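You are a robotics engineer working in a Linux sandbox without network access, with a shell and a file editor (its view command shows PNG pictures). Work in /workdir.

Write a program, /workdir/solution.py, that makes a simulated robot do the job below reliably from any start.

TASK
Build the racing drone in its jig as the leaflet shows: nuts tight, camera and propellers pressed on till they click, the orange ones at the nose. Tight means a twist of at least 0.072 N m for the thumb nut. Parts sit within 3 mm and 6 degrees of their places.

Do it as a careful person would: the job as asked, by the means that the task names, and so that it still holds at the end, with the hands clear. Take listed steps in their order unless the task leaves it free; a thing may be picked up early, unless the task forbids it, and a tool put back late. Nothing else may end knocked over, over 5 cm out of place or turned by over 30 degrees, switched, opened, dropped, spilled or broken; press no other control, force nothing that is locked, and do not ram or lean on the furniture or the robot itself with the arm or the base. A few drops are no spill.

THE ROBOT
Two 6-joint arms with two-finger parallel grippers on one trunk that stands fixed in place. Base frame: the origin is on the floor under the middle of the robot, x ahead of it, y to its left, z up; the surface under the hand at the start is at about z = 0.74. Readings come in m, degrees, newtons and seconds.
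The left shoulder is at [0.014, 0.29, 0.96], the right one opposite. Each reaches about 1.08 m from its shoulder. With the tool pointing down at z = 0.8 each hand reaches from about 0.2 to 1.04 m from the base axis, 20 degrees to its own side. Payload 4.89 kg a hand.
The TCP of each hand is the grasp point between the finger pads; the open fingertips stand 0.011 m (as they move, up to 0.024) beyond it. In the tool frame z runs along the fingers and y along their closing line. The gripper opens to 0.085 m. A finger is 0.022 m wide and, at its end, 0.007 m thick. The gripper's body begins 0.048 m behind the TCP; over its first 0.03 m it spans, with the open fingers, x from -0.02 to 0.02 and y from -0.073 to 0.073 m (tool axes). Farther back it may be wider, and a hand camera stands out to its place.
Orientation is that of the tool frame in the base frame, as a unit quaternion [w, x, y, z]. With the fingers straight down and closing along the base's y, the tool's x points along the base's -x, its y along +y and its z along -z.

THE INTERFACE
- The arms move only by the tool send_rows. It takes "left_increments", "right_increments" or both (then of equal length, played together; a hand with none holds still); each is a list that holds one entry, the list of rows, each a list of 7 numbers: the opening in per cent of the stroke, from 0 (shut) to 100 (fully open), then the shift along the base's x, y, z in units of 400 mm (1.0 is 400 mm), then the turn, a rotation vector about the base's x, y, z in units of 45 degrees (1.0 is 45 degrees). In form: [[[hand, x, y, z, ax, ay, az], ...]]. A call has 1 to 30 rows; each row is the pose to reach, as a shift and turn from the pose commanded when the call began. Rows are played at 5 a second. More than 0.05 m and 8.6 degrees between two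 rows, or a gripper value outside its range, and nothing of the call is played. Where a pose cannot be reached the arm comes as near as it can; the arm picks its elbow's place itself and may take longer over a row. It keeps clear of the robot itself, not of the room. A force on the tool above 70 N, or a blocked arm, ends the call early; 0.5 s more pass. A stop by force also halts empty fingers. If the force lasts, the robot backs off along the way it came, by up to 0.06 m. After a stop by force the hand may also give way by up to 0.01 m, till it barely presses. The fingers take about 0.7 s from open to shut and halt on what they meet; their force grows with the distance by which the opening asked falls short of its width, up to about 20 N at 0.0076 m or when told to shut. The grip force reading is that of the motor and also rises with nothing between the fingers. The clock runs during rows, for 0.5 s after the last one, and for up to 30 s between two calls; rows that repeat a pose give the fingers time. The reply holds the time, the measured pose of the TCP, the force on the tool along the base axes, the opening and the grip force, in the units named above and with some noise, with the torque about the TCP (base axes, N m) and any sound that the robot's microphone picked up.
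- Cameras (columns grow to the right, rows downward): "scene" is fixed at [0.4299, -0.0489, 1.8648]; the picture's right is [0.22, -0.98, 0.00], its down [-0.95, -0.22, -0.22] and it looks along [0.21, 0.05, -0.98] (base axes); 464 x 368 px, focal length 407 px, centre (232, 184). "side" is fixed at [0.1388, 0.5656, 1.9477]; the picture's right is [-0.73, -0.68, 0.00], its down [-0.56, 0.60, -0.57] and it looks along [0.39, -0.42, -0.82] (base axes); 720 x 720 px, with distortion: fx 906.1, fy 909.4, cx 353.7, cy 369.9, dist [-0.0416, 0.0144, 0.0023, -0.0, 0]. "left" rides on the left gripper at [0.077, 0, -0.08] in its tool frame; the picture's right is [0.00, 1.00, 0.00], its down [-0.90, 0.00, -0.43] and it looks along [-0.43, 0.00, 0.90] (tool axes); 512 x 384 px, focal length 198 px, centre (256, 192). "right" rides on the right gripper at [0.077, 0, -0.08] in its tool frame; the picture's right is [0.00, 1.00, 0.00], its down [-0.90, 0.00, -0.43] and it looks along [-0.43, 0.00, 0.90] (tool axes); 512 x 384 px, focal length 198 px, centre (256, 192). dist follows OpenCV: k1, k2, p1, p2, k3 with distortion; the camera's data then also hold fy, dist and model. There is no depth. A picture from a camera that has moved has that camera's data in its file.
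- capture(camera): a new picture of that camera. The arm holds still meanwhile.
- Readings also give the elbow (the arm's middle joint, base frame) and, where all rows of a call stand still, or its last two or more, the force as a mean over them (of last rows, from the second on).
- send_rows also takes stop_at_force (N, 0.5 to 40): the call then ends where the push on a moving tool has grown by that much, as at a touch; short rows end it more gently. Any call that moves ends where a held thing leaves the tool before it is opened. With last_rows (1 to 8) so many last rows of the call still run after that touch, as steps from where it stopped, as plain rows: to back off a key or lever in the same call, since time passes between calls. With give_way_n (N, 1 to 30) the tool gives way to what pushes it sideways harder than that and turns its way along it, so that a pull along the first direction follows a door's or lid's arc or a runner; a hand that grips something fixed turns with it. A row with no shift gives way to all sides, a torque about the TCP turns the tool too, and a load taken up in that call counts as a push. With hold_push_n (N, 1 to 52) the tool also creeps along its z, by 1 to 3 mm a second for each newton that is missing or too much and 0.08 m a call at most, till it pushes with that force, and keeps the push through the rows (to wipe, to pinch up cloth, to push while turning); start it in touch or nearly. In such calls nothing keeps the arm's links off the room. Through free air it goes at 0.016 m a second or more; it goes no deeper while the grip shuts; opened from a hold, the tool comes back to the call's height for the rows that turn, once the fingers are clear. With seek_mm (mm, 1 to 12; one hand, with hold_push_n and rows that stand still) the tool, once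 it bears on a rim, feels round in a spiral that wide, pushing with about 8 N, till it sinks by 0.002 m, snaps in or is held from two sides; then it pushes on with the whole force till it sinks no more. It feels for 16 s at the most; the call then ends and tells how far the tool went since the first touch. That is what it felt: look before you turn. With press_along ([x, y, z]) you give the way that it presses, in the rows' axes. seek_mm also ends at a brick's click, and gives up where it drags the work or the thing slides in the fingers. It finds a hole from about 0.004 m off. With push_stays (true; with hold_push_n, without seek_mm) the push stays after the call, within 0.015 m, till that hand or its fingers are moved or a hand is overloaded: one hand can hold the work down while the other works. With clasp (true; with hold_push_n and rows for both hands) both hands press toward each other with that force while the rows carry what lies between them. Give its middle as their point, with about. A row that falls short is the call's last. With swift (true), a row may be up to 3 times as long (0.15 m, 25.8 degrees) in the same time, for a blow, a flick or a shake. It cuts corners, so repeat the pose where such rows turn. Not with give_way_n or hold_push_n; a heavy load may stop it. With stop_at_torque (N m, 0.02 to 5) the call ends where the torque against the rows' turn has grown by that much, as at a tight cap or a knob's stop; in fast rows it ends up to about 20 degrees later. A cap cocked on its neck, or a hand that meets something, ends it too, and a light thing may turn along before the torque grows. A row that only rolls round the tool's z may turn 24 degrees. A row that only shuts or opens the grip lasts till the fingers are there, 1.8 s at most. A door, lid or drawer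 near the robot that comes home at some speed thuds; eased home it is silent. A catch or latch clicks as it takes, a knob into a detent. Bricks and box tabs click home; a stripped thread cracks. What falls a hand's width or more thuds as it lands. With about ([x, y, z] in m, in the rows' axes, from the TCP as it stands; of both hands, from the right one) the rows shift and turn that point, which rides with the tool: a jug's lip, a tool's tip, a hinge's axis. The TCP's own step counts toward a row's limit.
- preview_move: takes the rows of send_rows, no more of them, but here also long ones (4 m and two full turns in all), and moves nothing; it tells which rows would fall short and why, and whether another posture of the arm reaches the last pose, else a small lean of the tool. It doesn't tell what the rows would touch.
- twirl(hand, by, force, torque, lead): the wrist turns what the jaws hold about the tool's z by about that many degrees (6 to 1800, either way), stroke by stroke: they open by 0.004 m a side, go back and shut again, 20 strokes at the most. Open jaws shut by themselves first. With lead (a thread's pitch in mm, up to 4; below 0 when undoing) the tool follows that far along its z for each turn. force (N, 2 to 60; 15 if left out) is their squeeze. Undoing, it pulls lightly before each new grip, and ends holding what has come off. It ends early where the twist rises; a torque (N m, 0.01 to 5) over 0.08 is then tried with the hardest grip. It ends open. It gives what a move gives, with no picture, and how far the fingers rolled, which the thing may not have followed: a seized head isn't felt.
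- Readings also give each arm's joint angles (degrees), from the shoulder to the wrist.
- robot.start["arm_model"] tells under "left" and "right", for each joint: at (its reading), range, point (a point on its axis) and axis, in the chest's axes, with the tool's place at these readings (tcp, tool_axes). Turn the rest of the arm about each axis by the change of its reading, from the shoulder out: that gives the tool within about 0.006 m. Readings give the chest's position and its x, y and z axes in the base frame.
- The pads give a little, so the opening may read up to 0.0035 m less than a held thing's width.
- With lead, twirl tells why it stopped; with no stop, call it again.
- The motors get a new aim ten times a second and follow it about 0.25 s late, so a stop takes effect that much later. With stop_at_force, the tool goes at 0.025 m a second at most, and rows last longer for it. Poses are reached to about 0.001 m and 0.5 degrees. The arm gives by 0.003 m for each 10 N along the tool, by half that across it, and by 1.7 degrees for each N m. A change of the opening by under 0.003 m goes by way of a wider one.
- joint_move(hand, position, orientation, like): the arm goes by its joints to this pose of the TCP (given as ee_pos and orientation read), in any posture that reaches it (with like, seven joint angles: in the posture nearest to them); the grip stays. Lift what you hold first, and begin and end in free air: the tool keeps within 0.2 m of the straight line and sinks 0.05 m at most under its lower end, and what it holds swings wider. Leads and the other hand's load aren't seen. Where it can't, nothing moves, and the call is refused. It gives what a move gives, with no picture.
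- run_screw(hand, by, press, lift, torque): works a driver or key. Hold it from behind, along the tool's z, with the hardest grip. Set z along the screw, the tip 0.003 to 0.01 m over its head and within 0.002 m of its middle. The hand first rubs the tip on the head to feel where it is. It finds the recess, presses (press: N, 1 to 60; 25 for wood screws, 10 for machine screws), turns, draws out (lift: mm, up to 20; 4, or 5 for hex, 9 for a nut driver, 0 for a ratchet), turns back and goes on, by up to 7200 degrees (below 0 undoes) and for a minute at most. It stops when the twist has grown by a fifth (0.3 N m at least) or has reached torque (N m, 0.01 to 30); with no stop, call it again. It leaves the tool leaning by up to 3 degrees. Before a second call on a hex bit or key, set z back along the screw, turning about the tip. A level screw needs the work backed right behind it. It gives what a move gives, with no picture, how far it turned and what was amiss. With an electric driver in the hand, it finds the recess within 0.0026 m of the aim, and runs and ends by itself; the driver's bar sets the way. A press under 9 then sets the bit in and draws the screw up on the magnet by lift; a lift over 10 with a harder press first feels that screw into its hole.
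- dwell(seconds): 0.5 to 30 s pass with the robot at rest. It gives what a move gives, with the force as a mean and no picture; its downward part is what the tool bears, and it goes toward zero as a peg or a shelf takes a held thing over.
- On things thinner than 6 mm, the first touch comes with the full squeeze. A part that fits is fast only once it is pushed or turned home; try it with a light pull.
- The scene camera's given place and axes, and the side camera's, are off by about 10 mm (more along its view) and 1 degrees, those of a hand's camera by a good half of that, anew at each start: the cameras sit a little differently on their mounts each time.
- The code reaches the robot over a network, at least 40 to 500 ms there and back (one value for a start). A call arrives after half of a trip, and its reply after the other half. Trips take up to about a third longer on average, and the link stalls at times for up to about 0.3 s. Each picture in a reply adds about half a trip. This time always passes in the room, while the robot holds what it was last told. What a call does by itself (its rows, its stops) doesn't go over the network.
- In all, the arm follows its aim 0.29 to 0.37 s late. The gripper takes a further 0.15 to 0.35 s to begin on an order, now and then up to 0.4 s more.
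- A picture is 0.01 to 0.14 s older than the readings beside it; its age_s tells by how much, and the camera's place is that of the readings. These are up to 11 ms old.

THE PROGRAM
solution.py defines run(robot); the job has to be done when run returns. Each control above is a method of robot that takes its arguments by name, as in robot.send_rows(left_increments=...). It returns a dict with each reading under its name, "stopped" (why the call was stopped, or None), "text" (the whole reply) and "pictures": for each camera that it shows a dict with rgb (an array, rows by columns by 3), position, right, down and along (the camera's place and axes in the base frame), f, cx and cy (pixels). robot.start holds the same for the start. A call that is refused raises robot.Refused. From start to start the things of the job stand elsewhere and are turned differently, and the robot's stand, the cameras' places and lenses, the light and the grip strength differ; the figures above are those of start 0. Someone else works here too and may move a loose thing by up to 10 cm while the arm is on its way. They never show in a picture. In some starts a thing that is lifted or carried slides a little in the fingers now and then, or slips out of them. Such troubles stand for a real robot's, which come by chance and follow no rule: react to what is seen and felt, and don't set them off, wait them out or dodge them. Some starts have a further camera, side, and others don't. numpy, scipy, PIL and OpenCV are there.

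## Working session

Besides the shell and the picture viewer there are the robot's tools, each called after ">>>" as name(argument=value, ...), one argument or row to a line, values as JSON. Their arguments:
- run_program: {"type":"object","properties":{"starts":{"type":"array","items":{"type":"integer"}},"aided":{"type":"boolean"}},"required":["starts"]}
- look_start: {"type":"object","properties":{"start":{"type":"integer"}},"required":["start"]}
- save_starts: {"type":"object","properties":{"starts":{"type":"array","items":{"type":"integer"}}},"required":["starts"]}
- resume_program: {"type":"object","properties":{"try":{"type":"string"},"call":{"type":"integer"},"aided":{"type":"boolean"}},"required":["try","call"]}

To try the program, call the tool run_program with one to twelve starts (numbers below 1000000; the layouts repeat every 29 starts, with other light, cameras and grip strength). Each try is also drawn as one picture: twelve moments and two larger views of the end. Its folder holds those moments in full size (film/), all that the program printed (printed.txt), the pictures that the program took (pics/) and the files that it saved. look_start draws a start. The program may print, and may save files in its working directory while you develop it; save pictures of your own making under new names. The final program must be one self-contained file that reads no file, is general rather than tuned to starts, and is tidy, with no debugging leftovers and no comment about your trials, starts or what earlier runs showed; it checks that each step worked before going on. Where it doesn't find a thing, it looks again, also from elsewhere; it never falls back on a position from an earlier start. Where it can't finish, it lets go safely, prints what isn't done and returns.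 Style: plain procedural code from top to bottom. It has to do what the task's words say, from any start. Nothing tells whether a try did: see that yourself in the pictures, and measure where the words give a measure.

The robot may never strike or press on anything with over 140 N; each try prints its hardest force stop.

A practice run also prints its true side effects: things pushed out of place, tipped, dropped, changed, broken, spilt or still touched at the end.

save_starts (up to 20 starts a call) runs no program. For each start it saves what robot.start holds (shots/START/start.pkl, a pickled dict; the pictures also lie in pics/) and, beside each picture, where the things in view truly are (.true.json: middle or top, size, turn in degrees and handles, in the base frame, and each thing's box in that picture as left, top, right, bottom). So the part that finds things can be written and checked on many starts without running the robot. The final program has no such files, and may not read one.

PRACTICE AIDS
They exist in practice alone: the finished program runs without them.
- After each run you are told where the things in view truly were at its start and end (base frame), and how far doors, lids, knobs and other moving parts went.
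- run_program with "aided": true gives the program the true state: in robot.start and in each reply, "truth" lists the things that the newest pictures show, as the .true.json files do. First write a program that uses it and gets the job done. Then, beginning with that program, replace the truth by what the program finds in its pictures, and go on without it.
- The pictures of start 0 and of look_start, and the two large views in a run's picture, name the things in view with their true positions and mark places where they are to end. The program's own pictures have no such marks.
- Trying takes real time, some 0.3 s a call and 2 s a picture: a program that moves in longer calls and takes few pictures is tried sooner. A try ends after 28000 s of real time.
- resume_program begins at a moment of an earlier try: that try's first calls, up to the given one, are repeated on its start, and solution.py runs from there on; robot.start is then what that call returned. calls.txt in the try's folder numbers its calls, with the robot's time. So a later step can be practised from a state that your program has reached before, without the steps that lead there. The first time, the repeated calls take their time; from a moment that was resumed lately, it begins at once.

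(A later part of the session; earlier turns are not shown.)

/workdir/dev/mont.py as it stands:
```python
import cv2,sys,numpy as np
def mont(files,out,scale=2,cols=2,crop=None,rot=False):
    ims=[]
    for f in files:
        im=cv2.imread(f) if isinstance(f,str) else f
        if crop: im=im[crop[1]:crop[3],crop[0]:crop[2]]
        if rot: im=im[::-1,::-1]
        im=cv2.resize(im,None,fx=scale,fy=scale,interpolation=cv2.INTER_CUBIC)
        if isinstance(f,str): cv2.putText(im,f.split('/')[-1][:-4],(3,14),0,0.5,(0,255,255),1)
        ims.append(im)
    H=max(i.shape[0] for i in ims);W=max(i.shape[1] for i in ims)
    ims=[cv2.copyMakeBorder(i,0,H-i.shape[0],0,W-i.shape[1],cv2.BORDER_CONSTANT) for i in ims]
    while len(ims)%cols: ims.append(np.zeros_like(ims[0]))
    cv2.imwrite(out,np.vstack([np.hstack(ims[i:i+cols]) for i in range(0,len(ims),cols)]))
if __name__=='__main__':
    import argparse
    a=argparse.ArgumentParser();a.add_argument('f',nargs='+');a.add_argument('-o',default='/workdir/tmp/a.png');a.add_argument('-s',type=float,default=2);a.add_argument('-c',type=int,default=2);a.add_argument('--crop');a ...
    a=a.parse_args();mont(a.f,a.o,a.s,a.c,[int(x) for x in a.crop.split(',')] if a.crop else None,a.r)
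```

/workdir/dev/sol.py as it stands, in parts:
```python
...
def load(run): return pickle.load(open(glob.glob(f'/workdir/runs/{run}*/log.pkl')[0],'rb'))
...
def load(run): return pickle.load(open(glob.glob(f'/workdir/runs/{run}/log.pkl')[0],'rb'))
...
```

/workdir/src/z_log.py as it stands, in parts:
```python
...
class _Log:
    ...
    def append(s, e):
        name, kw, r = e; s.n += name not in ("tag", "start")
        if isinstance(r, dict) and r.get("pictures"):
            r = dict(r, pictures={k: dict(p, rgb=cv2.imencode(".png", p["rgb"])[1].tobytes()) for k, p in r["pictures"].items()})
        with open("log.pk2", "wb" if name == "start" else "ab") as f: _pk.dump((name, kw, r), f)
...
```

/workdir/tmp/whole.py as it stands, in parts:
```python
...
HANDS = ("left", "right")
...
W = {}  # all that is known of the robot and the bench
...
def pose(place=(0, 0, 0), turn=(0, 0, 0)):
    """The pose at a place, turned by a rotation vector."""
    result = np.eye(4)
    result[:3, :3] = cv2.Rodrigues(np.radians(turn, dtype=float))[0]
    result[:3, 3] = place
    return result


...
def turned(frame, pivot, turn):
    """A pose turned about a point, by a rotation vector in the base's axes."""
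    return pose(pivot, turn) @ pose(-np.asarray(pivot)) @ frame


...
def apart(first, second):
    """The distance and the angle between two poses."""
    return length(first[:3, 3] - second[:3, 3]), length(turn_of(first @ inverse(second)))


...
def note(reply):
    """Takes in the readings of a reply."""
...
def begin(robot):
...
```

```bash
cd /workdir; for s in 22 52 56; do echo "=== $s"; head -1 runs/014_start$s/out.txt | cut -c1-600; awk '/^CHECKPOINT/{buf=""} {buf=buf"\n"$0} END{print buf}' runs/014_start$s/out.txt | cut -c1-210 | head -70; done
```

```text
=== 22
jig [666.76  20.05 740.     0.02] stock [('top plate', 0.68), ('arm', 0.74), ('arm', 0.69), ('arm', 0.68), ('arm', 0.72), ('speed controller', 0.64), ('camera', 0.68), ('orange propeller', 0.81), ('orange propeller', 0.74), ('teal propeller', 0.93), ('teal propeller', 0.96), ('standoff', 0.87), ('standoff', 0.89), ('standoff', 0.92), ('standoff', 0.87), ('nut', 0.61), ('nut', 0.57), ('nut', 0.74), ('nut', 0.62), ('flight controller', 0.45)]

CHECKPOINT 239 built 7 cpu 26
MOVE standoff right final 11 [ 658.49 -379.94  739.8    -5.  ] tool [-5. -0. -0.] -> [700.75  54.06 770.2    0.02] [ 0.02  0.   -0.  ]
  examine standoff [0.93 0.93 0.93 0.93] [ 659.06 -379.95  739.8    -5.  ] 0.94 moved [ 0.57 -0.01  0.  ] raw 0.0
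  examine standoff [ 0.93 -0.16  0.16  0.65  0.69  0.47  0.07] [ 658.91 -379.52  739.8    -5.  ] 0.93 moved [-0.14  0.43  0.  ] raw 0.5
  #246 t=500.9 r=2 grip failed: err [-1.51  1.82  2.2 ] F [-0.7 -1.6 -0.4] T [0.0, -0.02, -0.01] gap 20.9
MOVE standoff right final 11 [844.21 -71.43 739.8    0.  ] tool [ 0.  0. -0.] -> [700.75  54.06 770.2    0.02] [ 0.02  0.   -0.  ]
  examine standoff [0.93 0.93 0.93 0.93] [844.5 -71.7 739.8   0. ] 0.92 moved [ 0.28 -0.27  0.  ] raw 0.0
  examine standoff [ 0.87  0.01  0.28  0.72  0.63  0.3  -0.12] [844.42 -71.85 739.8    0.  ] 0.9 moved [-0.08 -0.16  0.  ] raw 0.0
  #252 t=512.0 r=2 grip failed: err [-1.52  1.35  1.5 ] F [ 0.2 -0.4  0.5] T [0.03, 0.02, 0.0] gap 20.9
MOVE standoff right final 9 [847.37 -18.1  739.8    5.  ] tool [ 5.  0. -0.] -> [700.75  54.06 770.2    0.02] [ 0.02  0.   -0.  ]
  examine standoff [0.91 0.91 0.91 0.91] [847.51 -18.16 739.8    5.  ] 0.91 moved [ 0.14 -0.06  0.  ] raw 0.0
  examine standoff [ 0.8  -0.1   0.2   0.58  0.73  0.45  0.17] [847.4  -18.48 739.8    5.  ] 0.86 moved [-0.11 -0.32  0.  ] raw 0.4
  #258 t=522.5 r=1 grip failed: err [-2.5   1.18  4.  ] F [-0.2 -0.1 -0.4] T [0.02, -0.01, 0.0] gap 20.9
MOVE standoff right final 21 [844.42 -71.85 739.8    0.  ] tool [60.  0. -0.] -> [700.75  54.06 770.2    0.02] [60.02  0.   -0.  ]
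  examine standoff [0.87 0.87 0.87 0.87] [844.37 -71.86 739.8    0.  ] 0.88 moved [-0.04 -0.01  0.  ] raw 0.0
  examine standoff [ 0.91  0.15  0.51  0.75  0.63  0.33 -0.1 ] [844.14 -71.9  739.8    0.  ] 0.89 moved [-0.23 -0.04  0.  ] raw 0.0
  #264 t=534.9 r=2 grip failed: err [-1.74  0.8   3.1 ] F [-0.6 -0.4  0.8] T [-0.03, 0.02, 0.02] gap 20.9
MOVE standoff right final 19 [847.4  -18.48 739.8    5.  ] tool [65.  0. -0.] -> [700.75  54.06 770.2    0.02] [60.02  0.   -0.  ]
  examine standoff [0.8 0.8 0.8 0.8] [847.49 -18.64 739.8    5.  ] 0.79 moved [ 0.09 -0.16  0.  ] raw 0.0
  examine standoff [ 0.87  0.06  0.37  0.73  0.58  0.36 -0.08] [847.47 -18.62 739.8    5.  ] 0.83 moved [-0.02  0.02  0.  ] raw -0.1
  #270 t=546.0 r=2 grip failed: err [-2.17  0.22  3.  ] F [ 0.1  0.3 -0.3] T [-0.03, 0.0, -0.02] gap 20.9
MOVE standoff right final 21 [ 658.91 -379.52  739.8    -5.  ] tool [70.  0. -0.] -> [700.75  54.06 770.2    0.02] [75.02  0.   -0.  ]
  examine standoff [0.88 0.88 0.88 0.88] [ 659.1  -379.43  739.8    -5.  ] 0.89 moved [0.19 0.08 0.  ] raw 0.0
  examine standoff [ 0.96 -0.09  0.31  0.79  0.77  0.32 -0.1 ] [ 658.94 -379.42  739.8    -5.  ] 0.9 moved [-0.16  0.01  0.  ] raw 0.5
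  #276 t=558.6 r=1 grip failed: err [-1.14  0.42  1.9 ] F [ 0.3 -0.5  0. ] T [0.01, 0.04, -0.01] gap 20.9
MOVE standoff right final 21 [ 824.4  -425.42  739.8    -5.  ] tool [70.   -7.52  2.74] -> [700.75  54.06 770.2    0.02] [75.02 -7.73  2.07]
  examine standoff [0.88 0.88 0.88 0.88] [ 824.79 -424.9   739.8    -5.  ] 0.89 moved [0.4  0.52 0.  ] raw 0.0
  examine standoff [ 0.91  0.04  0.37  0.71  0.7   0.32 -0.05] [ 824.66 -424.85  739.8    -5.  ] 0.89 moved [-0.13  0.04  0.  ] raw 0.3
  #282 t=569.0 r=1 grip failed: err [-1.33  1.13  1.81] F [ 0.  -0.5 -0.6] T [0.0, 0.02, 0.01] gap 20.9
MOVE standoff right final 32 [ 658.94 -379.42  739.8    -5.  ] tool [130.   0.   0.] -> [700.75  54.06 770.2    0.02] [135.02   0.     0.  ]
  examine standoff [0.92 0.92 0.92 0.92] [ 658.34 -379.68  739.8    -5.  ] 0.93 moved [-0.59 -0.26  0.  ] raw 0.0
  examine standoff [ 0.89 -0.13  0.22  0.5   0.84  0.41  0.02] [ 658.73 -379.54  739.8    -5.  ] 0.9 moved [0.39 0.14 0.  ] raw 1.1
  #288 t=582.1 r=1 grip failed: err [-3.03  0.94  3.3 ] F [-1.1  0.3  0. ] T [-0.04, 0.02, 0.0] gap 20.9
MOVE standoff right final 31 [844.14 -71.9  739.8    0.  ] tool [135.   0.   0.] -> [700.75  54.06 770.2    0.02] [135.02   0.     0.  ]
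  examine standoff [0.95 0.95 0.95 0.95] [844.17 -71.85 739.8    0.  ] 0.95 moved [0.03 0.05 0.  ] raw 0.0
  examine standoff [ 0.89 -0.21  0.2   0.66  0.68  0.32 -0.11] [844.04 -72.08 739.8    0.  ] 0.9 moved [-0.13 -0.23  0.  ] raw 0.8
  #294 t=594.2 r=1 grip failed: err [-0.44 -0.42  2.6 ] F [ 0.1 -0.2  0.6] T [0.01, 0.01, 0.01] gap 20.9
MOVE standoff right final 29 [847.47 -18.62 739.8    5.  ] tool [125.   0.   0.] -> [700.75  54.06 770.2    0.02] [120.02   0.     0.  ]
  examine standoff [0.88 0.88 0.88 0.88] [847.41 -18.48 739.8    5.  ] 0.87 moved [-0.07  0.14  0.  ] raw 0.0
  examine standoff [ 0.92 -0.14  0.2   0.67  0.59  0.31 -0.1 ] [847.31 -18.68 739.8    5.  ] 0.87 moved [-0.1 -0.2  0. ] raw 0.4
  #300 t=605.1 r=2 grip failed: err [-1.01  0.18  3.  ] F [-0.2  0.6 -1.8] T [0.0, -0.04, 0.0] gap 20.9
MOVE standoff right final 38 [ 824.66 -424.85  739.8    -5.  ] tool [-65.    -7.25  -3.38] -> [700.75  54.06 770.2    0.02] [-59.98  -6.93  -4.  ]
  examine standoff [0.93 0.93 0.93 0.93] [ 824.42 -425.35  739.8    -5.  ] 0.93 moved [-0.24 -0.49  0.  ] raw 0.0
  examine standoff [ 0.93 -0.12  0.27  0.78  0.74  0.41 -0.07] [ 824.62 -425.04  739.8    -5.  ] 0.96 moved [0.21 0.31 0.  ] raw 0.4
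  #307 t=621.8 r=2 grip failed: err [-1.65  1.7   1.81] F [ 0.4 -0.8  0.1] T [0.01, 0.01, 0.0] gap 20.9
MOVE standoff right final 39 [ 658.73 -379.54  739.8    -5.  ] tool [-65.  -0.  -0.] -> [700.75  54.06 770.2    0.02] [-59.98  -0.    -0.  ]
  examine standoff [0.92 0.92 0.92 0.92] [ 658.72 -379.92  739.8    -5.  ] 0.92 moved [-0.02 -0.37  0.  ] raw 0.0
  examine standoff [ 0.94 -0.12  0.29  0.8   0.72  0.47  0.04] [ 658.87 -379.77  739.8    -5.  ] 0.93 moved [0.16 0.15 0.  ] raw 0.3
  #313 t=633.1 r=2 grip failed: err [-0.37  0.47  2.4 ] F [ 0.7  0.2 -0.6] T [0.04, -0.02, 0.01] gap 20.9
MOVE standoff right final 41 [844.04 -72.08 739.8    0.  ] tool [-60.  -0.  -0.] -> [700.75  54.06 770.2    0.02] [-59.98  -0.    -0.  ]
  examine standoff [0.91 0.91 0.91 0.91] [844.37 -72.01 739.8    0.  ] 0.91 moved [0.33 0.07 0.  ] raw 0.0
  examine standoff [ 0.98 -0.01  0.33  0.71  0.82  0.47  0.01] [844.24 -72.03 739.8    0.  ] 0.93 moved [-0.13 -0.02  0.  ] raw -0.1
  #319 t=645.0 r=1 grip failed: err [-1.64  0.53  2.7 ] F [-0.7  0.   1.2] T [0.01, -0.02, -0.02] gap 20.9
MOVE standoff right final 39 [847.31 -18.68 739.8    5.  ] tool [-55.  -0.  -0.] -> [700.75  54.06 770.2    0.02] [-59.98  -0.    -0.  ]
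  examine standoff [0.92 0.92 0.92 0.92] [847.99 -18.61 739.8    5.  ] 0.9 moved [0.68 0.07 0.  ] raw 0.0
  examine standoff [ 0.89 -0.07  0.18  0.53  0.84  0.48  0.18] [847.45 -18.66 739.8    5.  ] 0.92 moved [-0.55 -0.06  0.  ] raw 0.2
  #325 t=656.0 r=2 grip failed: err [-0.75  0.26  2.3 ] F [0.6 0.3 0.9] T [0.01, 0.0, -0.01] gap 20.9
Not done: standoff, standoff, standoff, standoff, top plate, nut, nut, nut, nut, teal propeller, teal propeller, orange propeller, orange propeller
=== 52
jig [766.93  20.35 740.    -0.17] stock [('top plate', 0.74), ('arm', 0.7), ('arm', 0.71), ('arm', 0.73), ('arm', 0.65), ('speed controller', 0.62), ('camera', 0.54), ('orange propeller', 0.83), ('orange propeller', 0.83), ('teal propeller', 0.98), ('teal propeller', 0.97), ('standoff', 0.69), ('standoff', 0.91), ('standoff', 0.75), ('standoff', 0.83), ('nut', 0.69), ('nut', 0.65), ('nut', 0.72), ('nut', 0.66), ('flight controller', 0.52)]

CHECKPOINT 204 built 6 cpu 25
NO MOVE [array([1109.67,  226.56,  740.  ,  -70.13])]
Not done: camera, standoff, standoff, standoff, standoff, top plate, nut, nut, nut, nut, teal propeller, teal propeller, orange propeller, orange propeller
=== 56
jig [766.94 -30.11 740.    -0.03] stock [('top plate', 0.82), ('arm', 0.69), ('arm', 0.81), ('arm', 0.76), ('arm', 0.75), ('speed controller', 0.72), ('camera', 0.65), ('orange propeller', 0.77), ('orange propeller', 0.76), ('teal propeller', 0.97), ('teal propeller', 0.97), ('standoff', 0.72), ('standoff', 0.84), ('standoff', 0.78), ('standoff', 0.67), ('nut', 0.65), ('nut', 0.73), ('nut', 0.71), ('nut', 0.56), ('flight controller', 0.46)]

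CHECKPOINT 261 built 9 cpu 28
MOVE standoff right final 22 [ 944.51 -168.89  739.8     0.  ] tool [ 0.  0. -8.] -> [732.92 -64.09 770.2   -0.03] [-0.03 -0.   -8.  ]
  examine standoff [0.85 0.85 0.85 0.85] [ 945.58 -168.57  739.8     0.  ] 0.86 moved [1.07 0.32 0.  ] raw 0.0
  examine standoff [ 0.79 -0.05  0.08  0.44  0.69  0.45  0.04] [ 944.92 -169.08  739.8     0.  ] 0.83 moved [-0.66 -0.51  0.  ] raw -0.6
  #268 t=450.6 r=1 grip failed: err [0.3  0.58 3.71] F [-0.4 -0.7  0.3] T [-0.01, 0.0, 0.01] gap 20.7
MOVE standoff right final 18 [920.01 -70.52 739.8    0.  ] tool [ 0.  0. -8.] -> [732.92 -64.09 770.2   -0.03] [-0.03 -0.   -8.  ]
  examine standoff [0.82 0.82 0.82 0.82] [920.56 -69.46 739.8    0.  ] 0.82 moved [0.56 1.07 0.  ] raw 0.0
  examine standoff [ 0.93 -0.17  0.23  0.65  0.76  0.43 -0.06] [920.25 -69.99 739.8    0.  ] 0.83 moved [-0.31 -0.54  0.  ] raw -0.8
  #274 t=458.5 r=2 grip failed: err [0.37 1.29 5.01] F [0.6 1.3 0.4] T [0.03, -0.01, 0.04] gap 20.7
MOVE standoff right final 30 [920.25 -69.99 739.8    0.  ] tool [60.    6.93 -4.  ] -> [732.92 -64.09 770.2   -0.03] [59.97  6.93 -4.  ]
  examine standoff [0.87 0.87 0.87 0.87] [920.62 -69.82 739.8    0.  ] 0.88 moved [0.37 0.17 0.  ] raw 0.0
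  examine standoff [ 0.88 -0.12  0.26  0.64  0.69  0.36 -0.05] [920.28 -69.82 739.8    0.  ] 0.86 moved [-0.34  0.01  0.  ] raw -1.1
  #280 t=468.2 r=2 grip failed: err [0.58 1.45 3.51] F [0.6 0.1 0.5] T [0.0, 0.0, -0.02] gap 20.7
MOVE standoff right final 28 [ 944.92 -169.08  739.8     0.  ] tool [60.    6.93 -4.  ] -> [732.92 -64.09 770.2   -0.03] [59.97  6.93 -4.  ]
  examine standoff [0.82 0.82 0.82 0.82] [ 945.12 -168.89  739.8     0.  ] 0.8 moved [0.2  0.19 0.  ] raw 0.0
  examine standoff [ 0.82  0.02  0.34  0.64  0.61  0.26 -0.07] [ 944.85 -168.98  739.8     0.  ] 0.81 moved [-0.27 -0.1   0.  ] raw -0.7
  #286 t=476.3 r=1 grip failed: err [0.21 1.32 3.51] F [-0.3  0.   0.2] T [-0.02, -0.01, 0.0] gap 20.7
MOVE standoff right final 43 [ 944.85 -168.98  739.8     0.  ] tool [135.    -5.66  -5.66] -> [732.92 -64.09 770.2   14.97] [149.97  -4.    -6.93]
  examine standoff [0.87 0.87 0.87 0.87] [ 944.89 -168.61  739.8     0.  ] 0.89 moved [0.04 0.38 0.  ] raw 0.0
  examine standoff [ 0.74 -0.04  0.25  0.58  0.71  0.62  0.42] [ 944.76 -168.71  739.8     0.  ] 0.81 moved [-0.13 -0.1   0.  ] raw 0.2
  #292 t=486.4 r=1 grip failed: err [0.19 0.96 4.31] F [ 0.1  0.4 -0.3] T [-0.01, 0.02, 0.02] gap 20.7
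MOVE standoff right final 41 [920.28 -69.82 739.8    0.  ] tool [165.    -2.07  -7.73] -> [732.92 -64.09 770.2   -0.03] [164.97  -2.07  -7.73]
  examine standoff [0.78 0.78 0.78 0.78] [919.89 -69.36 739.8    0.  ] 0.79 moved [-0.39  0.46  0.  ] raw 0.0
  examine standoff [ 0.78 -0.16  0.12  0.53  0.83  0.6   0.2 ] [919.7  -69.91 739.8    0.  ] 0.81 moved [-0.19 -0.56  0.  ] raw 0.9
  #298 t=495.1 r=1 grip failed: err [0.53 0.63 3.61] F [ 0.2 -0.8  0.3] T [-0.02, -0.02, -0.05] gap 20.7
MOVE standoff right final 61 [919.7  -69.91 739.8    0.  ] tool [-120.      6.93   -4.  ] -> [732.92 -64.09 770.2   -0.03] [-120.03    6.93   -4.  ]
  examine standoff [0.86 0.86 0.86 0.86] [920.34 -70.78 739.8    0.  ] 0.88 moved [ 0.65 -0.87  0.  ] raw 0.0
  examine standoff [ 0.76 -0.04  0.28  0.59  0.71  0.46  0.06] [920.06 -70.31 739.8    0.  ] 0.84 moved [-0.29  0.47  0.  ] raw -0.9
  #305 t=511.3 r=2 grip failed: err [0.9  0.55 3.71] F [ 0.2 -0.6  0.2] T [0.0, 0.0, -0.01] gap 20.7
MOVE standoff right final 50 [ 944.76 -168.71  739.8     0.  ] tool [-120.      6.93   -4.  ] -> [732.92 -64.09 770.2   -0.03] [-120.03    6.93   -4.  ]
  examine standoff [0.86 0.86 0.86 0.86] [ 945.16 -168.95  739.8     0.  ] 0.85 moved [ 0.4  -0.24  0.  ] raw 0.0
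  examine standoff [0.69 0.17 0.38 0.58 0.62 0.44 0.33] [ 945.16 -169.06  739.8     0.  ] 0.77 moved [-0.   -0.11  0.  ] raw -1.0
  #311 t=519.5 r=2 grip failed: err [0.5  0.99 4.01] F [0.4 0.3 0.8] T [0.01, 0.01, 0.01] gap 20.7
MOVE standoff right final 70 [ 945.16 -169.06  739.8     0.  ] tool [-60.   -13.86  -8.  ] -> [732.92 -64.09 770.2   -0.03] [-60.03 -13.86  -7.99]
  examine standoff [0.83 0.83 0.83 0.83] [ 944.57 -168.94  739.8     0.  ] 0.82 moved [-0.59  0.12  0.  ] raw 0.0
  examine standoff [ 0.91 -0.02  0.39  0.76  0.66  0.23 -0.06] [ 944.87 -168.97  739.8     0.  ] 0.87 moved [ 0.3  -0.03  0.  ] raw -0.7
  #317 t=528.8 r=2 grip failed: err [0.52 0.98 4.92] F [-0.6  0.6  0. ] T [-0.03, 0.0, 0.0] gap 20.7
MOVE standoff right final 85 [920.06 -70.31 739.8    0.  ] tool [-15.    -2.07  -7.73] -> [732.92 -64.09 770.2   -0.03] [-15.03  -2.07  -7.73]
  examine standoff [0.83 0.83 0.83 0.83] [920.91 -69.86 739.8    0.  ] 0.83 moved [0.85 0.46 0.  ] raw 0.0
  examine standoff [ 0.9   0.02  0.3   0.7   0.65  0.29 -0.09] [920.59 -69.92 739.8    0.  ] 0.85 moved [-0.33 -0.07  0.  ] raw -1.4
  #323 t=538.1 r=2 grip failed: err [0.14 0.14 4.11] F [ 0.8 -0.3  0.3] T [0.02, 0.0, -0.01] gap 20.7
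MOVE standoff right final 94 [ 944.87 -168.97  739.8     0.  ] tool [ 0.  0. -8.] -> [732.92 -64.09 770.2   -0.03] [-0.03 -0.   -8.  ]
  examine standoff [0.87 0.87 0.87 0.87] [ 945.77 -168.42  739.8     0.  ] 0.87 moved [0.9  0.55 0.  ] raw 0.0
  examine standoff [ 0.78 -0.12  0.15  0.52  0.67  0.43 -0.01] [ 945.13 -168.82  739.8     0.  ] 0.83 moved [-0.64 -0.41  0.  ] raw -0.9
  #329 t=547.2 r=2 grip failed: err [0.5  1.42 3.81] F [-0.8 -0.8 -0.3] T [0.0, -0.01, -0.02] gap 20.7
MOVE standoff right final 96 [920.59 -69.92 739.8    0.  ] tool [60.    6.93 -4.  ] -> [732.92 -64.09 770.2   -0.03] [59.97  6.93 -4.  ]
  examine standoff [0.87 0.87 0.87 0.87] [920.7  -69.88 739.8    0.  ] 0.87 moved [0.12 0.05 0.  ] raw 0.0
  examine standoff [ 0.84 -0.03  0.3   0.63  0.66  0.34 -0.07] [920.21 -69.88 739.8    0.  ] 0.9 moved [-0.5  -0.01  0.  ] raw -0.9
  #335 t=557.0 r=1 grip failed: err [0.75 1.72 4.11] F [ 0.8  0.1 -0.4] T [0.0, 0.0, -0.03] gap 20.7
MOVE standoff right final 103 [ 945.13 -168.82  739.8     0.  ] tool [60.    6.93 -4.  ] -> [732.92 -64.09 770.2   -0.03] [59.97  6.93 -4.  ]
  examine standoff [0.82 0.82 0.82 0.82] [ 944.78 -168.83  739.8     0.  ] 0.8 moved [-0.34 -0.    0.  ] raw 0.0
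  examine standoff [ 0.85  0.09  0.41  0.68  0.59  0.23 -0.15] [ 944.95 -168.8   739.8     0.  ] 0.83 moved [0.16 0.03 0.  ] raw -0.9
  #341 t=565.3 r=2 grip failed: err [0.92 0.93 4.41] F [ 0.6 -0.1  0.5] T [0.03, 0.0, -0.02] gap 20.7
MOVE standoff right final 109 [920.21 -69.88 739.8    0.  ] tool [165.    -2.07  -7.73] -> [732.92 -64.09 770.2   -0.03] [164.97  -2.07  -7.73]
  examine standoff [0.77 0.77 0.77 0.77] [919.87 -69.54 739.8    0.  ] 0.78 moved [-0.34  0.35  0.  ] raw 0.0
  examine standoff [ 0.81 -0.06  0.28  0.63  0.73  0.47  0.17] [919.77 -69.78 739.8    0.  ] 0.81 moved [-0.1  -0.25  0.  ] raw 0.2
  #347 t=576.1 r=2 grip failed: err [1.06 1.1  4.41] F [ 0.3 -0.2 -0.8] T [0.0, -0.02, -0.01] gap 20.7
Not done: standoff, standoff, top plate, nut, nut, nut, nut, teal propeller, teal propeller, orange propeller, orange propeller
```

```bash
cd /workdir; cat > dev/calls.py <<'E'
"""calls.py RUN a-b: prints calls"""
import sys; sys.path.insert(0,'/workdir/dev')
from sol import *
L=load(sys.argv[1]); a,b=map(int,sys.argv[2].split('-')); n=0; full=len(sys.argv)>3
for name,kw,r in L:
    if name=='start': continue
    if name=='tag':
        if a<=n<=b: print('   tag',r)
        continue
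    n+=1
    if a<=n<=b:
        if name=='capture': print(n,'capture'); continue
        h='left' if 'left_increments' in kw or kw.get('hand')=='left' else 'right'
        rows=np.array(kw[h+'_increments'][0])*[.85,400,400,400,45,45,45] if name=='send_rows' else np.zeros((1,7))
        print(n,name,h[0],len(rows),rows[-1],{k:v for k,v in kw.items() if 'incr' not in k},'t',r.get('clock'),'pos',1000*np.array(r[h+'_ee_pos']),'F',r[h+'_wrist_force'],'gap',r[h+'_finger_gap'],r['stopped'])
        if full: print(rows); print(r['text'])
E
python dev/calls.py 014_start22 240-253; python dev/calls.py 014_start22 246-246 f;  python dev/calls.py 014_start56 236-246; python dev/calls.py 014_start56 262-275
```

```text
240 send_rows l 12 [  85.   -195.2   310.3   190.1     0.34    0.23   -0.23] {} t 491.1 pos [ 418.8  332.2 1028.9] F [0.3, 0.6, 0.0] gap 0.0849 None
241 send_rows r 10 [  21.    245.46   29.75 -177.5     0.      0.     -5.  ] {} t 494.0 pos [ 663.8 -298.1  855.4] F [-0.5, 0.2, -0.8] gap 0.0209 None
   tag A standoff
242 capture
243 send_rows r 6 [ 21.   -6.4 -79.7 -42.2   0.   -0.    0. ] {} t 496.9 pos [ 655.4 -377.5  812.7] F [0.5, -0.1, 0.2] gap 0.0209 None
   tag B standoff
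244 capture
245 send_rows r 1 [ 21.    -0.14   0.43 -10.     0.    -0.     0.  ] {} t 498.7 pos [ 656.4 -377.5  802.6] F [-1.3, -0.1, 0.0] gap 0.0209 None
246 send_rows r 6 [ 21.   0.   0. -16.  -0.  -0.   0.] {'stop_at_force': 4} t 500.9 pos [ 657.4 -377.7  786.5] F [-0.7, -1.6, -0.4] gap 0.0209 None
247 send_rows r 12 [ 21.   185.3  228.09  68.2   -0.    -0.     5.  ] {} t 505.2 pos [ 842.3 -150.5  856.4] F [0.0, -0.3, -0.6] gap 0.0209 None
   tag A standoff
248 capture
249 send_rows r 6 [ 21.     0.28  79.73 -42.2    0.     0.     0.  ] {} t 508.0 pos [842.4 -71.4 812. ] F [-0.7, 0.1, 0.7] gap 0.0209 None
   tag B standoff
250 capture
251 send_rows r 1 [ 21.    -0.08  -0.16 -10.     0.     0.     0.  ] {} t 509.9 pos [842.4 -71.7 802.4] F [-0.6, 0.0, 0.3] gap 0.0209 None
252 send_rows r 6 [ 21.   0.   0. -16.   0.   0.   0.] {'stop_at_force': 4} t 512.0 pos [842.9 -70.5 785.8] F [0.2, -0.4, 0.5] gap 0.0209 None
253 send_rows r 5 [ 21.     9.92 -25.94  68.2    0.     0.     5.  ] {} t 515.6 pos [853.7 -96.3 854.4] F [0.8, -0.1, 0.3] gap 0.0209 None
   tag A standoff
246 send_rows r 6 [ 21.   0.   0. -16.  -0.  -0.   0.] {'stop_at_force': 4} t 500.9 pos [ 657.4 -377.7  786.5] F [-0.7, -1.6, -0.4] gap 0.0209 None
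[[ 21.   0.   0.  -4.  -0.  -0.   0.]
 [ 21.   0.   0.  -8.  -0.  -0.   0.]
 [ 21.   0.   0. -12.  -0.  -0.   0.]
 [ 21.   0.   0. -16.  -0.  -0.   0.]
 [ 21.   0.   0. -16.  -0.  -0.   0.]
 [ 21.   0.   0. -16.  -0.  -0.   0.]]
clock: 500.9
left_ee_pos: [0.4191, 0.3319, 1.0288]
left_orientation: [-0.001, -0.001, 1.0, 0.0]
left_wrist_force: [0.5, 0.5, 0.2]
left_mean force: [-0.09, -0.13, 0.03]
left_torque: [0.04, 0.01, 0.02]
left_finger_gap: 0.0849
left_finger_force: 0.1
left_joint angles: [-7.5, -18.7, 0.0, 122.2, 103.4, 90.0, -7.3]
left_elbow: [-0.0736, 0.3943, 1.3617]
right_ee_pos: [0.6574, -0.3777, 0.7865]
right_orientation: [0.001, 0.045, 0.999, -0.001]
right_wrist_force: [-0.7, -1.6, -0.4]
right_mean force: [-0.23, 0.06, 0.08]
right_torque: [0.0, -0.02, -0.01]
right_finger_gap: 0.0209
right_finger_force: 0.0
right_joint angles: [-8.9, 31.7, 0.0, 106.8, 138.6, 90.1, -3.7]
right_elbow: [0.2838, -0.4432, 1.3236]
right joints allow a turn about the tool's z of: [170.0, -170.0]
chest position: [-0.0, -0.0001, 0.96]
chest axes: [[1.0, 0.0, 0.0], [0.0, 1.0, 0.0], [0.0, 0.0, 1.0]]
236 send_rows l 2 [ 0.  0.  0. 10.  0.  0.  0.] {} t 396.8 pos [624.3 -10.5 794.2] F [0.1, -0.3, -0.5] gap 0.0118 None
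237 send_rows l 10 [  0.   176.54  14.42  71.6    0.     0.    -0.03] {} t 399.5 pos [800.9   4.  864.7] F [-1.5, -0.4, -0.3] gap 0.0118 None
   tag load standoff
238 capture
239 send_rows l 4 [ 0.  0.  0. -5.  0. -0.  0.] {} t 401.2 pos [800.8   4.  860.9] F [0.3, -0.3, 0.2] gap 0.0118 None
240 send_rows l 22 [  0.  -0.  -0. -46.   0.  -0.  -0.] {'stop_at_force': 3.0} t 406.4 pos [801.    4.6 815.6] F [0.6, -0.1, 0.8] gap 0.0118 None
241 send_rows l 5 [ 0.  0.  0. -4.  0. -0. -0.] {'stop_at_force': 3.0} t 407.7 pos [800.9   4.6 815.6] F [-0.1, 0.0, 0.9] gap 0.0118 stopped in row 4 (left hand): the force on the tool changed by as much as was asked; the commanded pose now lies on the row's line, as far along as the tool got
242 send_rows l 4 [20.8  0.   0.   0.   0.   0.   0. ] {} t 409.4 pos [800.9   4.6 815.6] F [0.4, 0.1, 0.5] gap 0.0203 None
243 send_rows l 5 [20.8  0.   0.  40.   0.   0.   0. ] {} t 411.1 pos [800.6   4.3 856. ] F [-0.4, 0.1, -0.1] gap 0.0203 None
   tag seated standoff
244 capture
245 send_rows l 4 [ 21.   -42.66  21.09  -3.1    0.     0.    -5.  ] {} t 413.4 pos [757.8  24.6 852.7] F [-0.5, 0.3, 0.8] gap 0.0203 None
   tag A standoff
246 capture
262 send_rows l 14 [  85.   -312.4   327.2   174.8     0.      0.     -0.11] {} t 441.1 pos [ 420.7  331.7 1028.8] F [0.0, -0.2, -0.1] gap 0.0853 None
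263 send_rows r 16 [  21.    524.59   81.11 -176.21    0.     -8.      0.  ] {} t 445.0 pos [ 945.7 -248.7  858.9] F [-1.0, 0.1, 0.2] gap 0.0207 None
   tag A standoff
264 capture
265 send_rows r 7 [ 21.     1.07  80.32 -42.2    0.     0.     0.  ] {} t 447.5 pos [ 946.2 -168.4  816.2] F [-0.4, -0.1, -0.9] gap 0.0207 None
   tag B standoff
266 capture
267 send_rows r 1 [ 21.    -0.66  -0.51 -10.     0.     0.     0.  ] {} t 448.7 pos [ 946.5 -168.6  805.8] F [0.0, -0.4, 0.0] gap 0.0207 None
268 send_rows r 6 [ 21.   0.   0. -16.   0.   0.   0.] {'stop_at_force': 4} t 450.6 pos [ 945.3 -168.5  789.3] F [-0.4, -0.7, 0.3] gap 0.0207 None
269 send_rows r 5 [ 21.   -24.91  18.56  68.2    0.     0.     0.  ] {} t 452.9 pos [ 919.8 -149.9  858.4] F [0.0, 1.1, 0.2] gap 0.0207 None
   tag A standoff
270 capture
271 send_rows r 7 [ 21.     0.56  81.07 -42.2    0.     0.     0.  ] {} t 455.4 pos [921.6 -68.2 816.6] F [0.1, 0.6, 0.4] gap 0.0207 None
   tag B standoff
272 capture
273 send_rows r 1 [ 21.    -0.31  -0.54 -10.     0.     0.     0.  ] {} t 456.6 pos [920.8 -68.1 805.9] F [-0.2, 0.2, 0.1] gap 0.0207 None
274 send_rows r 6 [ 21.   0.   0. -16.   0.   0.   0.] {'stop_at_force': 4} t 458.5 pos [920.7 -68.7 790.6] F [0.6, 1.3, 0.4] gap 0.0207 None
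275 send_rows r 13 [ 21.   -69.32  40.07  68.2   -0.    -0.    60.  ] {} t 462.6 pos [852.5 -28.9 856.4] F [0.0, 0.0, -0.1] gap 0.0207 None
   tag A standoff
```

```bash
cd /workdir; grep -c "grip failed" runs/014_*/out.txt; grep -H -E "NOT|LOST|hunt|NO MOVE|straightened|no room" runs/014_*/out.txt | cut -c1-220
```

```text
runs/014_start18/out.txt:0
runs/014_start20/out.txt:0
runs/014_start21/out.txt:0
runs/014_start22/out.txt:20
runs/014_start24/out.txt:4
runs/014_start25/out.txt:1
runs/014_start26/out.txt:0
runs/014_start28/out.txt:0
runs/014_start43/out.txt:5
runs/014_start48/out.txt:1
runs/014_start52/out.txt:0
runs/014_start56/out.txt:14
runs/014_start18/out.txt:  #510 t=1202.1 r=11 straightened [-4.36  4.67  0.  ]: err [0. 0. 0.] F [-0.8  0.4  0. ] T [0.0, -0.03, -0.08] gap 14.7 stopped in row 9 (right hand): FORCE
runs/014_start18/out.txt:  #534 t=1243.2 r=7 straightened [-0.83 -1.9   0.  ]: err [ 0.07 -0.6  -0.8 ] F [-1.3 -0.7 -0.2] T [-0.07, -0.1, 0.11] gap 14.6
runs/014_start18/out.txt:  #562 t=1297.5 r=10 straightened [2.4  2.45 0.  ]: err [ 1.2   0.45 -0.  ] F [ 0.5  0.5 -2.6] T [0.08, -0.02, 0.14] gap 14.7
runs/014_start18/out.txt:  #585 t=1336.4 r=10 straightened [-2.38  1.65  0.  ]: err [-0.98  0.55  0.1 ] F [-0.9  2.7 -2.3] T [0.03, 0.02, 0.24] gap 15.0
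runs/014_start20/out.txt:  #433 t=1053.4 r=8 straightened [-2.43  2.28  0.  ]: err [-0.73  0.38 -0.2 ] F [-1.6  0.6 -1.5] T [0.13, 0.11, -0.13] gap 14.8
runs/014_start21/out.txt:  #444 t=987.9 r=8 straightened [ 2.12 -1.33  0.  ]: err [0.02 0.37 0.2 ] F [ 2.3 -0.1 -1.1] T [-0.01, -0.09, 0.15] gap 15.1
runs/014_start21/out.txt:  #465 t=1019.0 r=10 straightened [1.73 2.64 0.  ]: err [ 0.33 -0.36  0.2 ] F [ 1.4  0.9 -1.2] T [0.06, -0.04, -0.13] gap 14.8
runs/014_start21/out.txt:  #490 t=1060.1 r=7 straightened [2.12 1.5  0.  ]: err [ 0.12  0.4  -0.2 ] F [ 1.7  1.4 -2. ] T [0.02, -0.01, 0.12] gap 14.8
runs/014_start21/out.txt:  #515 t=1095.7 r=6 straightened [ 1.1  -1.23  0.  ]: err [ 0.   -0.23 -0.2 ] F [ 2.7 -1.  -2.4] T [-0.03, 0.01, -0.11] gap 14.8
runs/014_start24/out.txt:  #549 t=1149.0 r=10 straightened [2.71 3.12 0.  ]: err [0.71 0.62 0.1 ] F [ 1.2  0.5 -2.9] T [0.04, -0.04, 0.11] gap 14.9
runs/014_start25/out.txt:  #496 t=1052.7 r=8 straightened [1.42 2.66 0.  ]: err [0.72 1.16 0.4 ] F [-0.2  2.5 -2.9] T [-0.01, 0.04, -0.1] gap 14.8
runs/014_start25/out.txt:  #545 t=1132.3 r=11 straightened [-3.73  3.83  0.  ]: err [0. 0. 0.] F [-0.9  0.  -1. ] T [0.0, -0.06, 0.04] gap 15.0 stopped in row 8 (right hand): FORCE
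runs/014_start26/out.txt:  #135 t=262.4 r=3 LOST: err [0. 0. 0.] F [-0.6  0.2  0.7] T [-0.03, -0.03, 0.0] gap 0.0 stopped in row 10 (left hand): the held thing left the tool; the commanded pose is now the measured one
runs/014_start26/out.txt:  hunt speed controller [683.8 127.5] True
runs/014_start26/out.txt:  #447 t=1080.8 r=7 straightened [-1.23  1.55  0.  ]: err [-0.03 -0.05 -0.5 ] F [ 0.1  0.9 -1. ] T [-0.07, -0.11, -0.07] gap 14.9
runs/014_start26/out.txt:  #474 t=1126.1 r=8 straightened [1.75 0.59 0.  ]: err [ 0.45 -0.21  0.2 ] F [ 0.4  1.5 -1.8] T [0.05, -0.01, -0.13] gap 14.7
runs/014_start26/out.txt:  #499 t=1173.9 r=10 straightened [1.91 0.7  0.  ]: err [ 0.71  0.6  -0.3 ] F [ 2.5 -0.2 -1. ] T [-0.15, -0.09, 0.18] gap 14.8
runs/014_start26/out.txt:  #524 t=1215.9 r=9 straightened [-1.73  2.29  0.  ]: err [-0.63  0.69 -0.7 ] F [-0.9  1.9 -0.1] T [0.0, -0.02, 0.13] gap 15.1
runs/014_start28/out.txt:  hunt speed controller [593.94 309.7 ] True
runs/014_start28/out.txt:  hunt speed controller [594.46 309.49] True
runs/014_start28/out.txt:  #452 t=973.0 r=8 straightened [ 1.97 -2.96  0.  ]: err [-0.23 -0.66 -0.3 ] F [2.2 0.  0.6] T [0.04, -0.03, 0.18] gap 14.8
runs/014_start28/out.txt:  #503 t=1048.6 r=6 straightened [-1.28 -0.87  0.  ]: err [-0.38 -0.57 -0.8 ] F [-0.4  0.3 -0.7] T [-0.06, -0.01, -0.08] gap 14.7
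runs/014_start28/out.txt:  #524 t=1077.9 r=6 straightened [-0.7   1.56  0.  ]: err [ 0.3  -0.04  0.2 ] F [-0.8  0.6 -2. ] T [0.03, -0.01, 0.01] gap 14.8
runs/014_start43/out.txt:  #199 t=349.8 r=5 NOT ON: err [-0.45 -0.23 -0.9 ] F [ 0.6 -0.1 -0.5] T [0.01, 0.01, -0.02] gap 19.2
runs/014_start43/out.txt:  #478 t=1040.8 r=9 straightened [-1.35  1.45  0.  ]: err [-0.55  0.25  0.2 ] F [-1.9  2.2 -2.3] T [-0.01, -0.08, -0.08] gap 14.8
runs/014_start43/out.txt:  #573 t=1209.1 r=7 straightened [1.34 0.8  0.  ]: err [ 0.64 -0.2  -0.2 ] F [ 1.5  0.  -2.5] T [0.09, -0.08, 0.1] gap 15.0
runs/014_start43/out.txt:  #596 t=1247.3 r=8 straightened [-3.48  2.96  0.  ]: err [0. 0. 0.] F [ 0.  -0.4 -1.6] T [-0.01, -0.13, 0.01] gap 14.8 stopped in row 6 (right hand): FORCE
runs/014_start48/out.txt:  #519 t=1209.3 r=8 straightened [ 1.53 -2.61  0.  ]: err [0. 0. 0.] F [ 0.7 -0.8 -0.5] T [-0.07, -0.1, 0.11] gap 15.0 stopped in row 5 (right hand): FORCE
runs/014_start48/out.txt:  #542 t=1247.4 r=8 straightened [0.95 1.89 0.  ]: err [ 0.55 -0.11  0.2 ] F [-1.2  2.  -1.8] T [0.05, 0.06, -0.14] gap 14.7
runs/014_start48/out.txt:  #579 t=1319.4 r=8 straightened [-0.38 -1.55  0.  ]: err [ 0.12 -0.65 -0.1 ] F [-0.3 -2.5 -2.7] T [-0.03, 0.04, -0.08] gap 14.7
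runs/014_start48/out.txt:  #602 t=1356.2 r=8 straightened [ 1.36 -0.49  0.  ]: err [ 0.76  0.21 -0.3 ] F [ 1.  -2.  -2.2] T [-0.13, -0.07, -0.12] gap 14.9
runs/014_start52/out.txt:  #120 t=257.9 r=5 NOT ON: err [0.9  0.84 0.7 ] F [ 1.4 -0.2 -0.5] T [0.03, -0.02, 0.01] gap 16.1
runs/014_start52/out.txt:NO MOVE [array([1109.67,  226.56,  740.  ,  -70.13])]
runs/014_start56/out.txt:  hunt speed controller [750.49 386.98] True
```

```bash
cd /workdir; grep -H "grip failed" runs/014_start{24,25,43,48}/out.txt | cut -c1-200; grep "grip failed" runs/014_start22/out.txt | head -6 | cut -c1-200; cat > dev/t27.py <<'E'
import sys; sys.path.insert(0,'/workdir/dev')
from sol import *
for run in sys.argv[1:]:
    L=load(run); begin(types.SimpleNamespace(start=L[0][2])); aim=dict(W['tool']); E={h:[] for h in HANDS}
    for name,kw,r in L[1:]:
        if name in('tag','capture'): continue
        if 'refused' in r: continue
        note(r)
        if name!='send_rows': aim=dict(W['tool']); continue
        h='left' if 'left_increments' in kw else 'right'; rows=np.array(kw[h+'_increments'][0])*[.85,400,400,400,45,45,45]
        if r['stopped'] or 'hold_push_n' in kw: aim[h]=W['tool'][h]; continue
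        aim[h]=pose(rows[-1,1:4])@turned(aim[h],aim[h][:3,3],rows[-1,4:])
        e=W['tool'][h][:3,3]-aim[h][:3,3]
        if len(rows)>4 and (rows[-1]==rows[-3]).all(): E[h].append(np.r_[e,apart(W['tool'][h],aim[h])[1]])
    print(run,*[f"{h[0]} n{len(E[h])} rms {np.sqrt(np.mean(np.square(E[h]),0))} max {np.abs(E[h]).max(0)}" for h in HANDS])
E
python dev/t27.py $(cd runs; ls -d 014_*)
```

```text
runs/014_start24/out.txt:  #234 t=402.6 r=2 grip failed: err [0.45 2.61 1.5 ] F [0.4 0.6 0.6] T [0.04, 0.04, 0.0] gap 20.9
runs/014_start24/out.txt:  #240 t=411.3 r=2 grip failed: err [0.54 3.38 2.02] F [-0.1 -0.1  0.1] T [0.0, 0.0, 0.0] gap 20.9
runs/014_start24/out.txt:  #246 t=419.7 r=2 grip failed: err [0.43 3.15 1.8 ] F [-0.2 -0.1 -0.3] T [0.0, -0.01, 0.01] gap 20.9
runs/014_start24/out.txt:  #252 t=429.9 r=2 grip failed: err [-0.36  4.43  2.88] F [-0.5  0.4  0.1] T [0.01, 0.01, 0.0] gap 20.9
runs/014_start25/out.txt:  #474 t=1018.4 r=1 grip failed: err [ 0.03 -0.86  1.52] F [-0.2  0.7  0.2] T [0.02, 0.02, -0.02] gap 22.8
runs/014_start43/out.txt:  #509 t=1090.7 r=1 grip failed: err [-0.96 -0.15  2.62] F [ 0.9 -0.3 -0.4] T [-0.01, 0.02, 0.0] gap 22.7
runs/014_start43/out.txt:  #519 t=1109.1 r=2 grip failed: err [-0.13  0.56  2.42] F [0.7 0.7 0.1] T [-0.01, 0.02, -0.01] gap 23.4
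runs/014_start43/out.txt:  #529 t=1128.2 r=2 grip failed: err [0.28 1.02 1.52] F [-0.4 -0.8 -0.1] T [-0.02, 0.0, 0.0] gap 22.6
runs/014_start43/out.txt:  #539 t=1147.0 r=1 grip failed: err [-0.93  0.69  1.72] F [-0.3 -0.2  0.6] T [-0.01, -0.01, 0.0] gap 22.7
runs/014_start43/out.txt:  #549 t=1166.1 r=1 grip failed: err [-0.47  0.72  2.12] F [-0.1 -0.4  0.7] T [0.0, -0.02, 0.02] gap 23.7
runs/014_start48/out.txt:  #555 t=1273.7 r=2 grip failed: err [0.19 0.39 1.52] F [0.7 0.1 0.7] T [-0.01, -0.02, -0.05] gap 23.1
  #140 t=291.1 r=2 grip failed: err [-0.16  1.47  1.83] F [ 0.3  0.7 -0.7] T [0.0, -0.01, 0.0] gap 50.8
  #170 t=352.7 r=2 grip failed: err [0.08 0.5  2.41] F [0.6 0.2 1.2] T [-0.02, -0.02, -0.01] gap 47.3
  #176 t=364.6 r=2 grip failed: err [0.14 0.51 1.71] F [-0.3 -0.9 -0.3] T [-0.03, -0.01, -0.05] gap 47.3
  #182 t=376.2 r=1 grip failed: err [-0.69  1.08  1.91] F [-0.6  0.6  0.4] T [-0.01, -0.01, -0.02] gap 47.3
  #189 t=393.7 r=2 grip failed: err [-0.42  1.4   2.21] F [-0.6 -0.4 -0.1] T [-0.01, 0.01, 0.02] gap 47.3
  #195 t=405.2 r=2 grip failed: err [-1.64  1.72  2.81] F [ 0.4 -0.2  0.2] T [0.01, -0.02, -0.03] gap 47.3
014_start18 l n50 rms [1.27 1.16 1.08 0.31] max [4.31 3.47 3.65 0.71] r n96 rms [1.13 1.39 1.16 0.29] max [3.05 4.35 3.28 0.5 ]
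014_start20 l n57 rms [0.6  0.46 0.41 0.26] max [1.89 1.31 1.1  0.51] r n79 rms [0.51 0.54 0.5  0.23] max [1.5  1.89 1.47 0.54]
014_start21 l n47 rms [0.58 0.62 0.46 0.28] max [1.75 1.73 1.2  0.62] r n89 rms [0.53 0.51 0.55 0.26] max [1.54 1.32 1.42 0.5 ]
014_start22 l n59 rms [1.31 1.15 1.59 0.29] max [4.97 4.13 3.88 0.58] r n58 rms [1.65 1.18 2.4  0.27] max [4.57 2.81 4.7  0.43]
014_start24 l n51 rms [1.22 1.13 1.43 0.27] max [3.39 2.58 4.95 0.54] r n96 rms [1.17 1.57 1.48 0.27] max [3.17 4.93 5.27 0.55]
014_start25 l n58 rms [0.79 0.93 0.9  0.26] max [2.1  2.43 2.9  0.47] r n88 rms [0.86 0.9  1.05 0.29] max [2.25 2.29 2.91 0.62]
014_start26 l n51 rms [1.14 0.92 0.81 0.29] max [3.71 2.4  2.29 0.57] r n82 rms [0.79 0.89 0.83 0.33] max [3.11 3.06 3.22 0.65]
014_start28 l n64 rms [0.44 0.52 0.97 0.26] max [1.11 1.4  3.2  0.57] r n77 rms [0.67 0.6  0.49 0.32] max [1.92 1.45 1.61 0.58]
014_start43 l n63 rms [0.86 0.79 1.08 0.28] max [2.67 2.93 3.35 0.55] r n95 rms [0.72 0.89 1.05 0.33] max [1.68 2.42 3.22 0.71]
014_start48 l n56 rms [0.97 1.57 1.27 0.3 ] max [2.2  4.87 3.1  0.63] r n97 rms [0.79 0.76 0.92 0.35] max [1.98 2.45 2.72 0.66]
014_start52 l n46 rms [0.68 0.97 0.77 0.29] max [1.85 2.1  1.85 0.51] r n16 rms [0.88 0.72 0.79 0.21] max [1.71 1.53 2.2  0.29]
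014_start56 l n68 rms [0.8  0.92 0.81 0.27] max [1.85 3.   2.4  0.48] r n53 rms [1.02 0.95 3.76 0.24] max [3.04 2.61 6.21 0.47]
```

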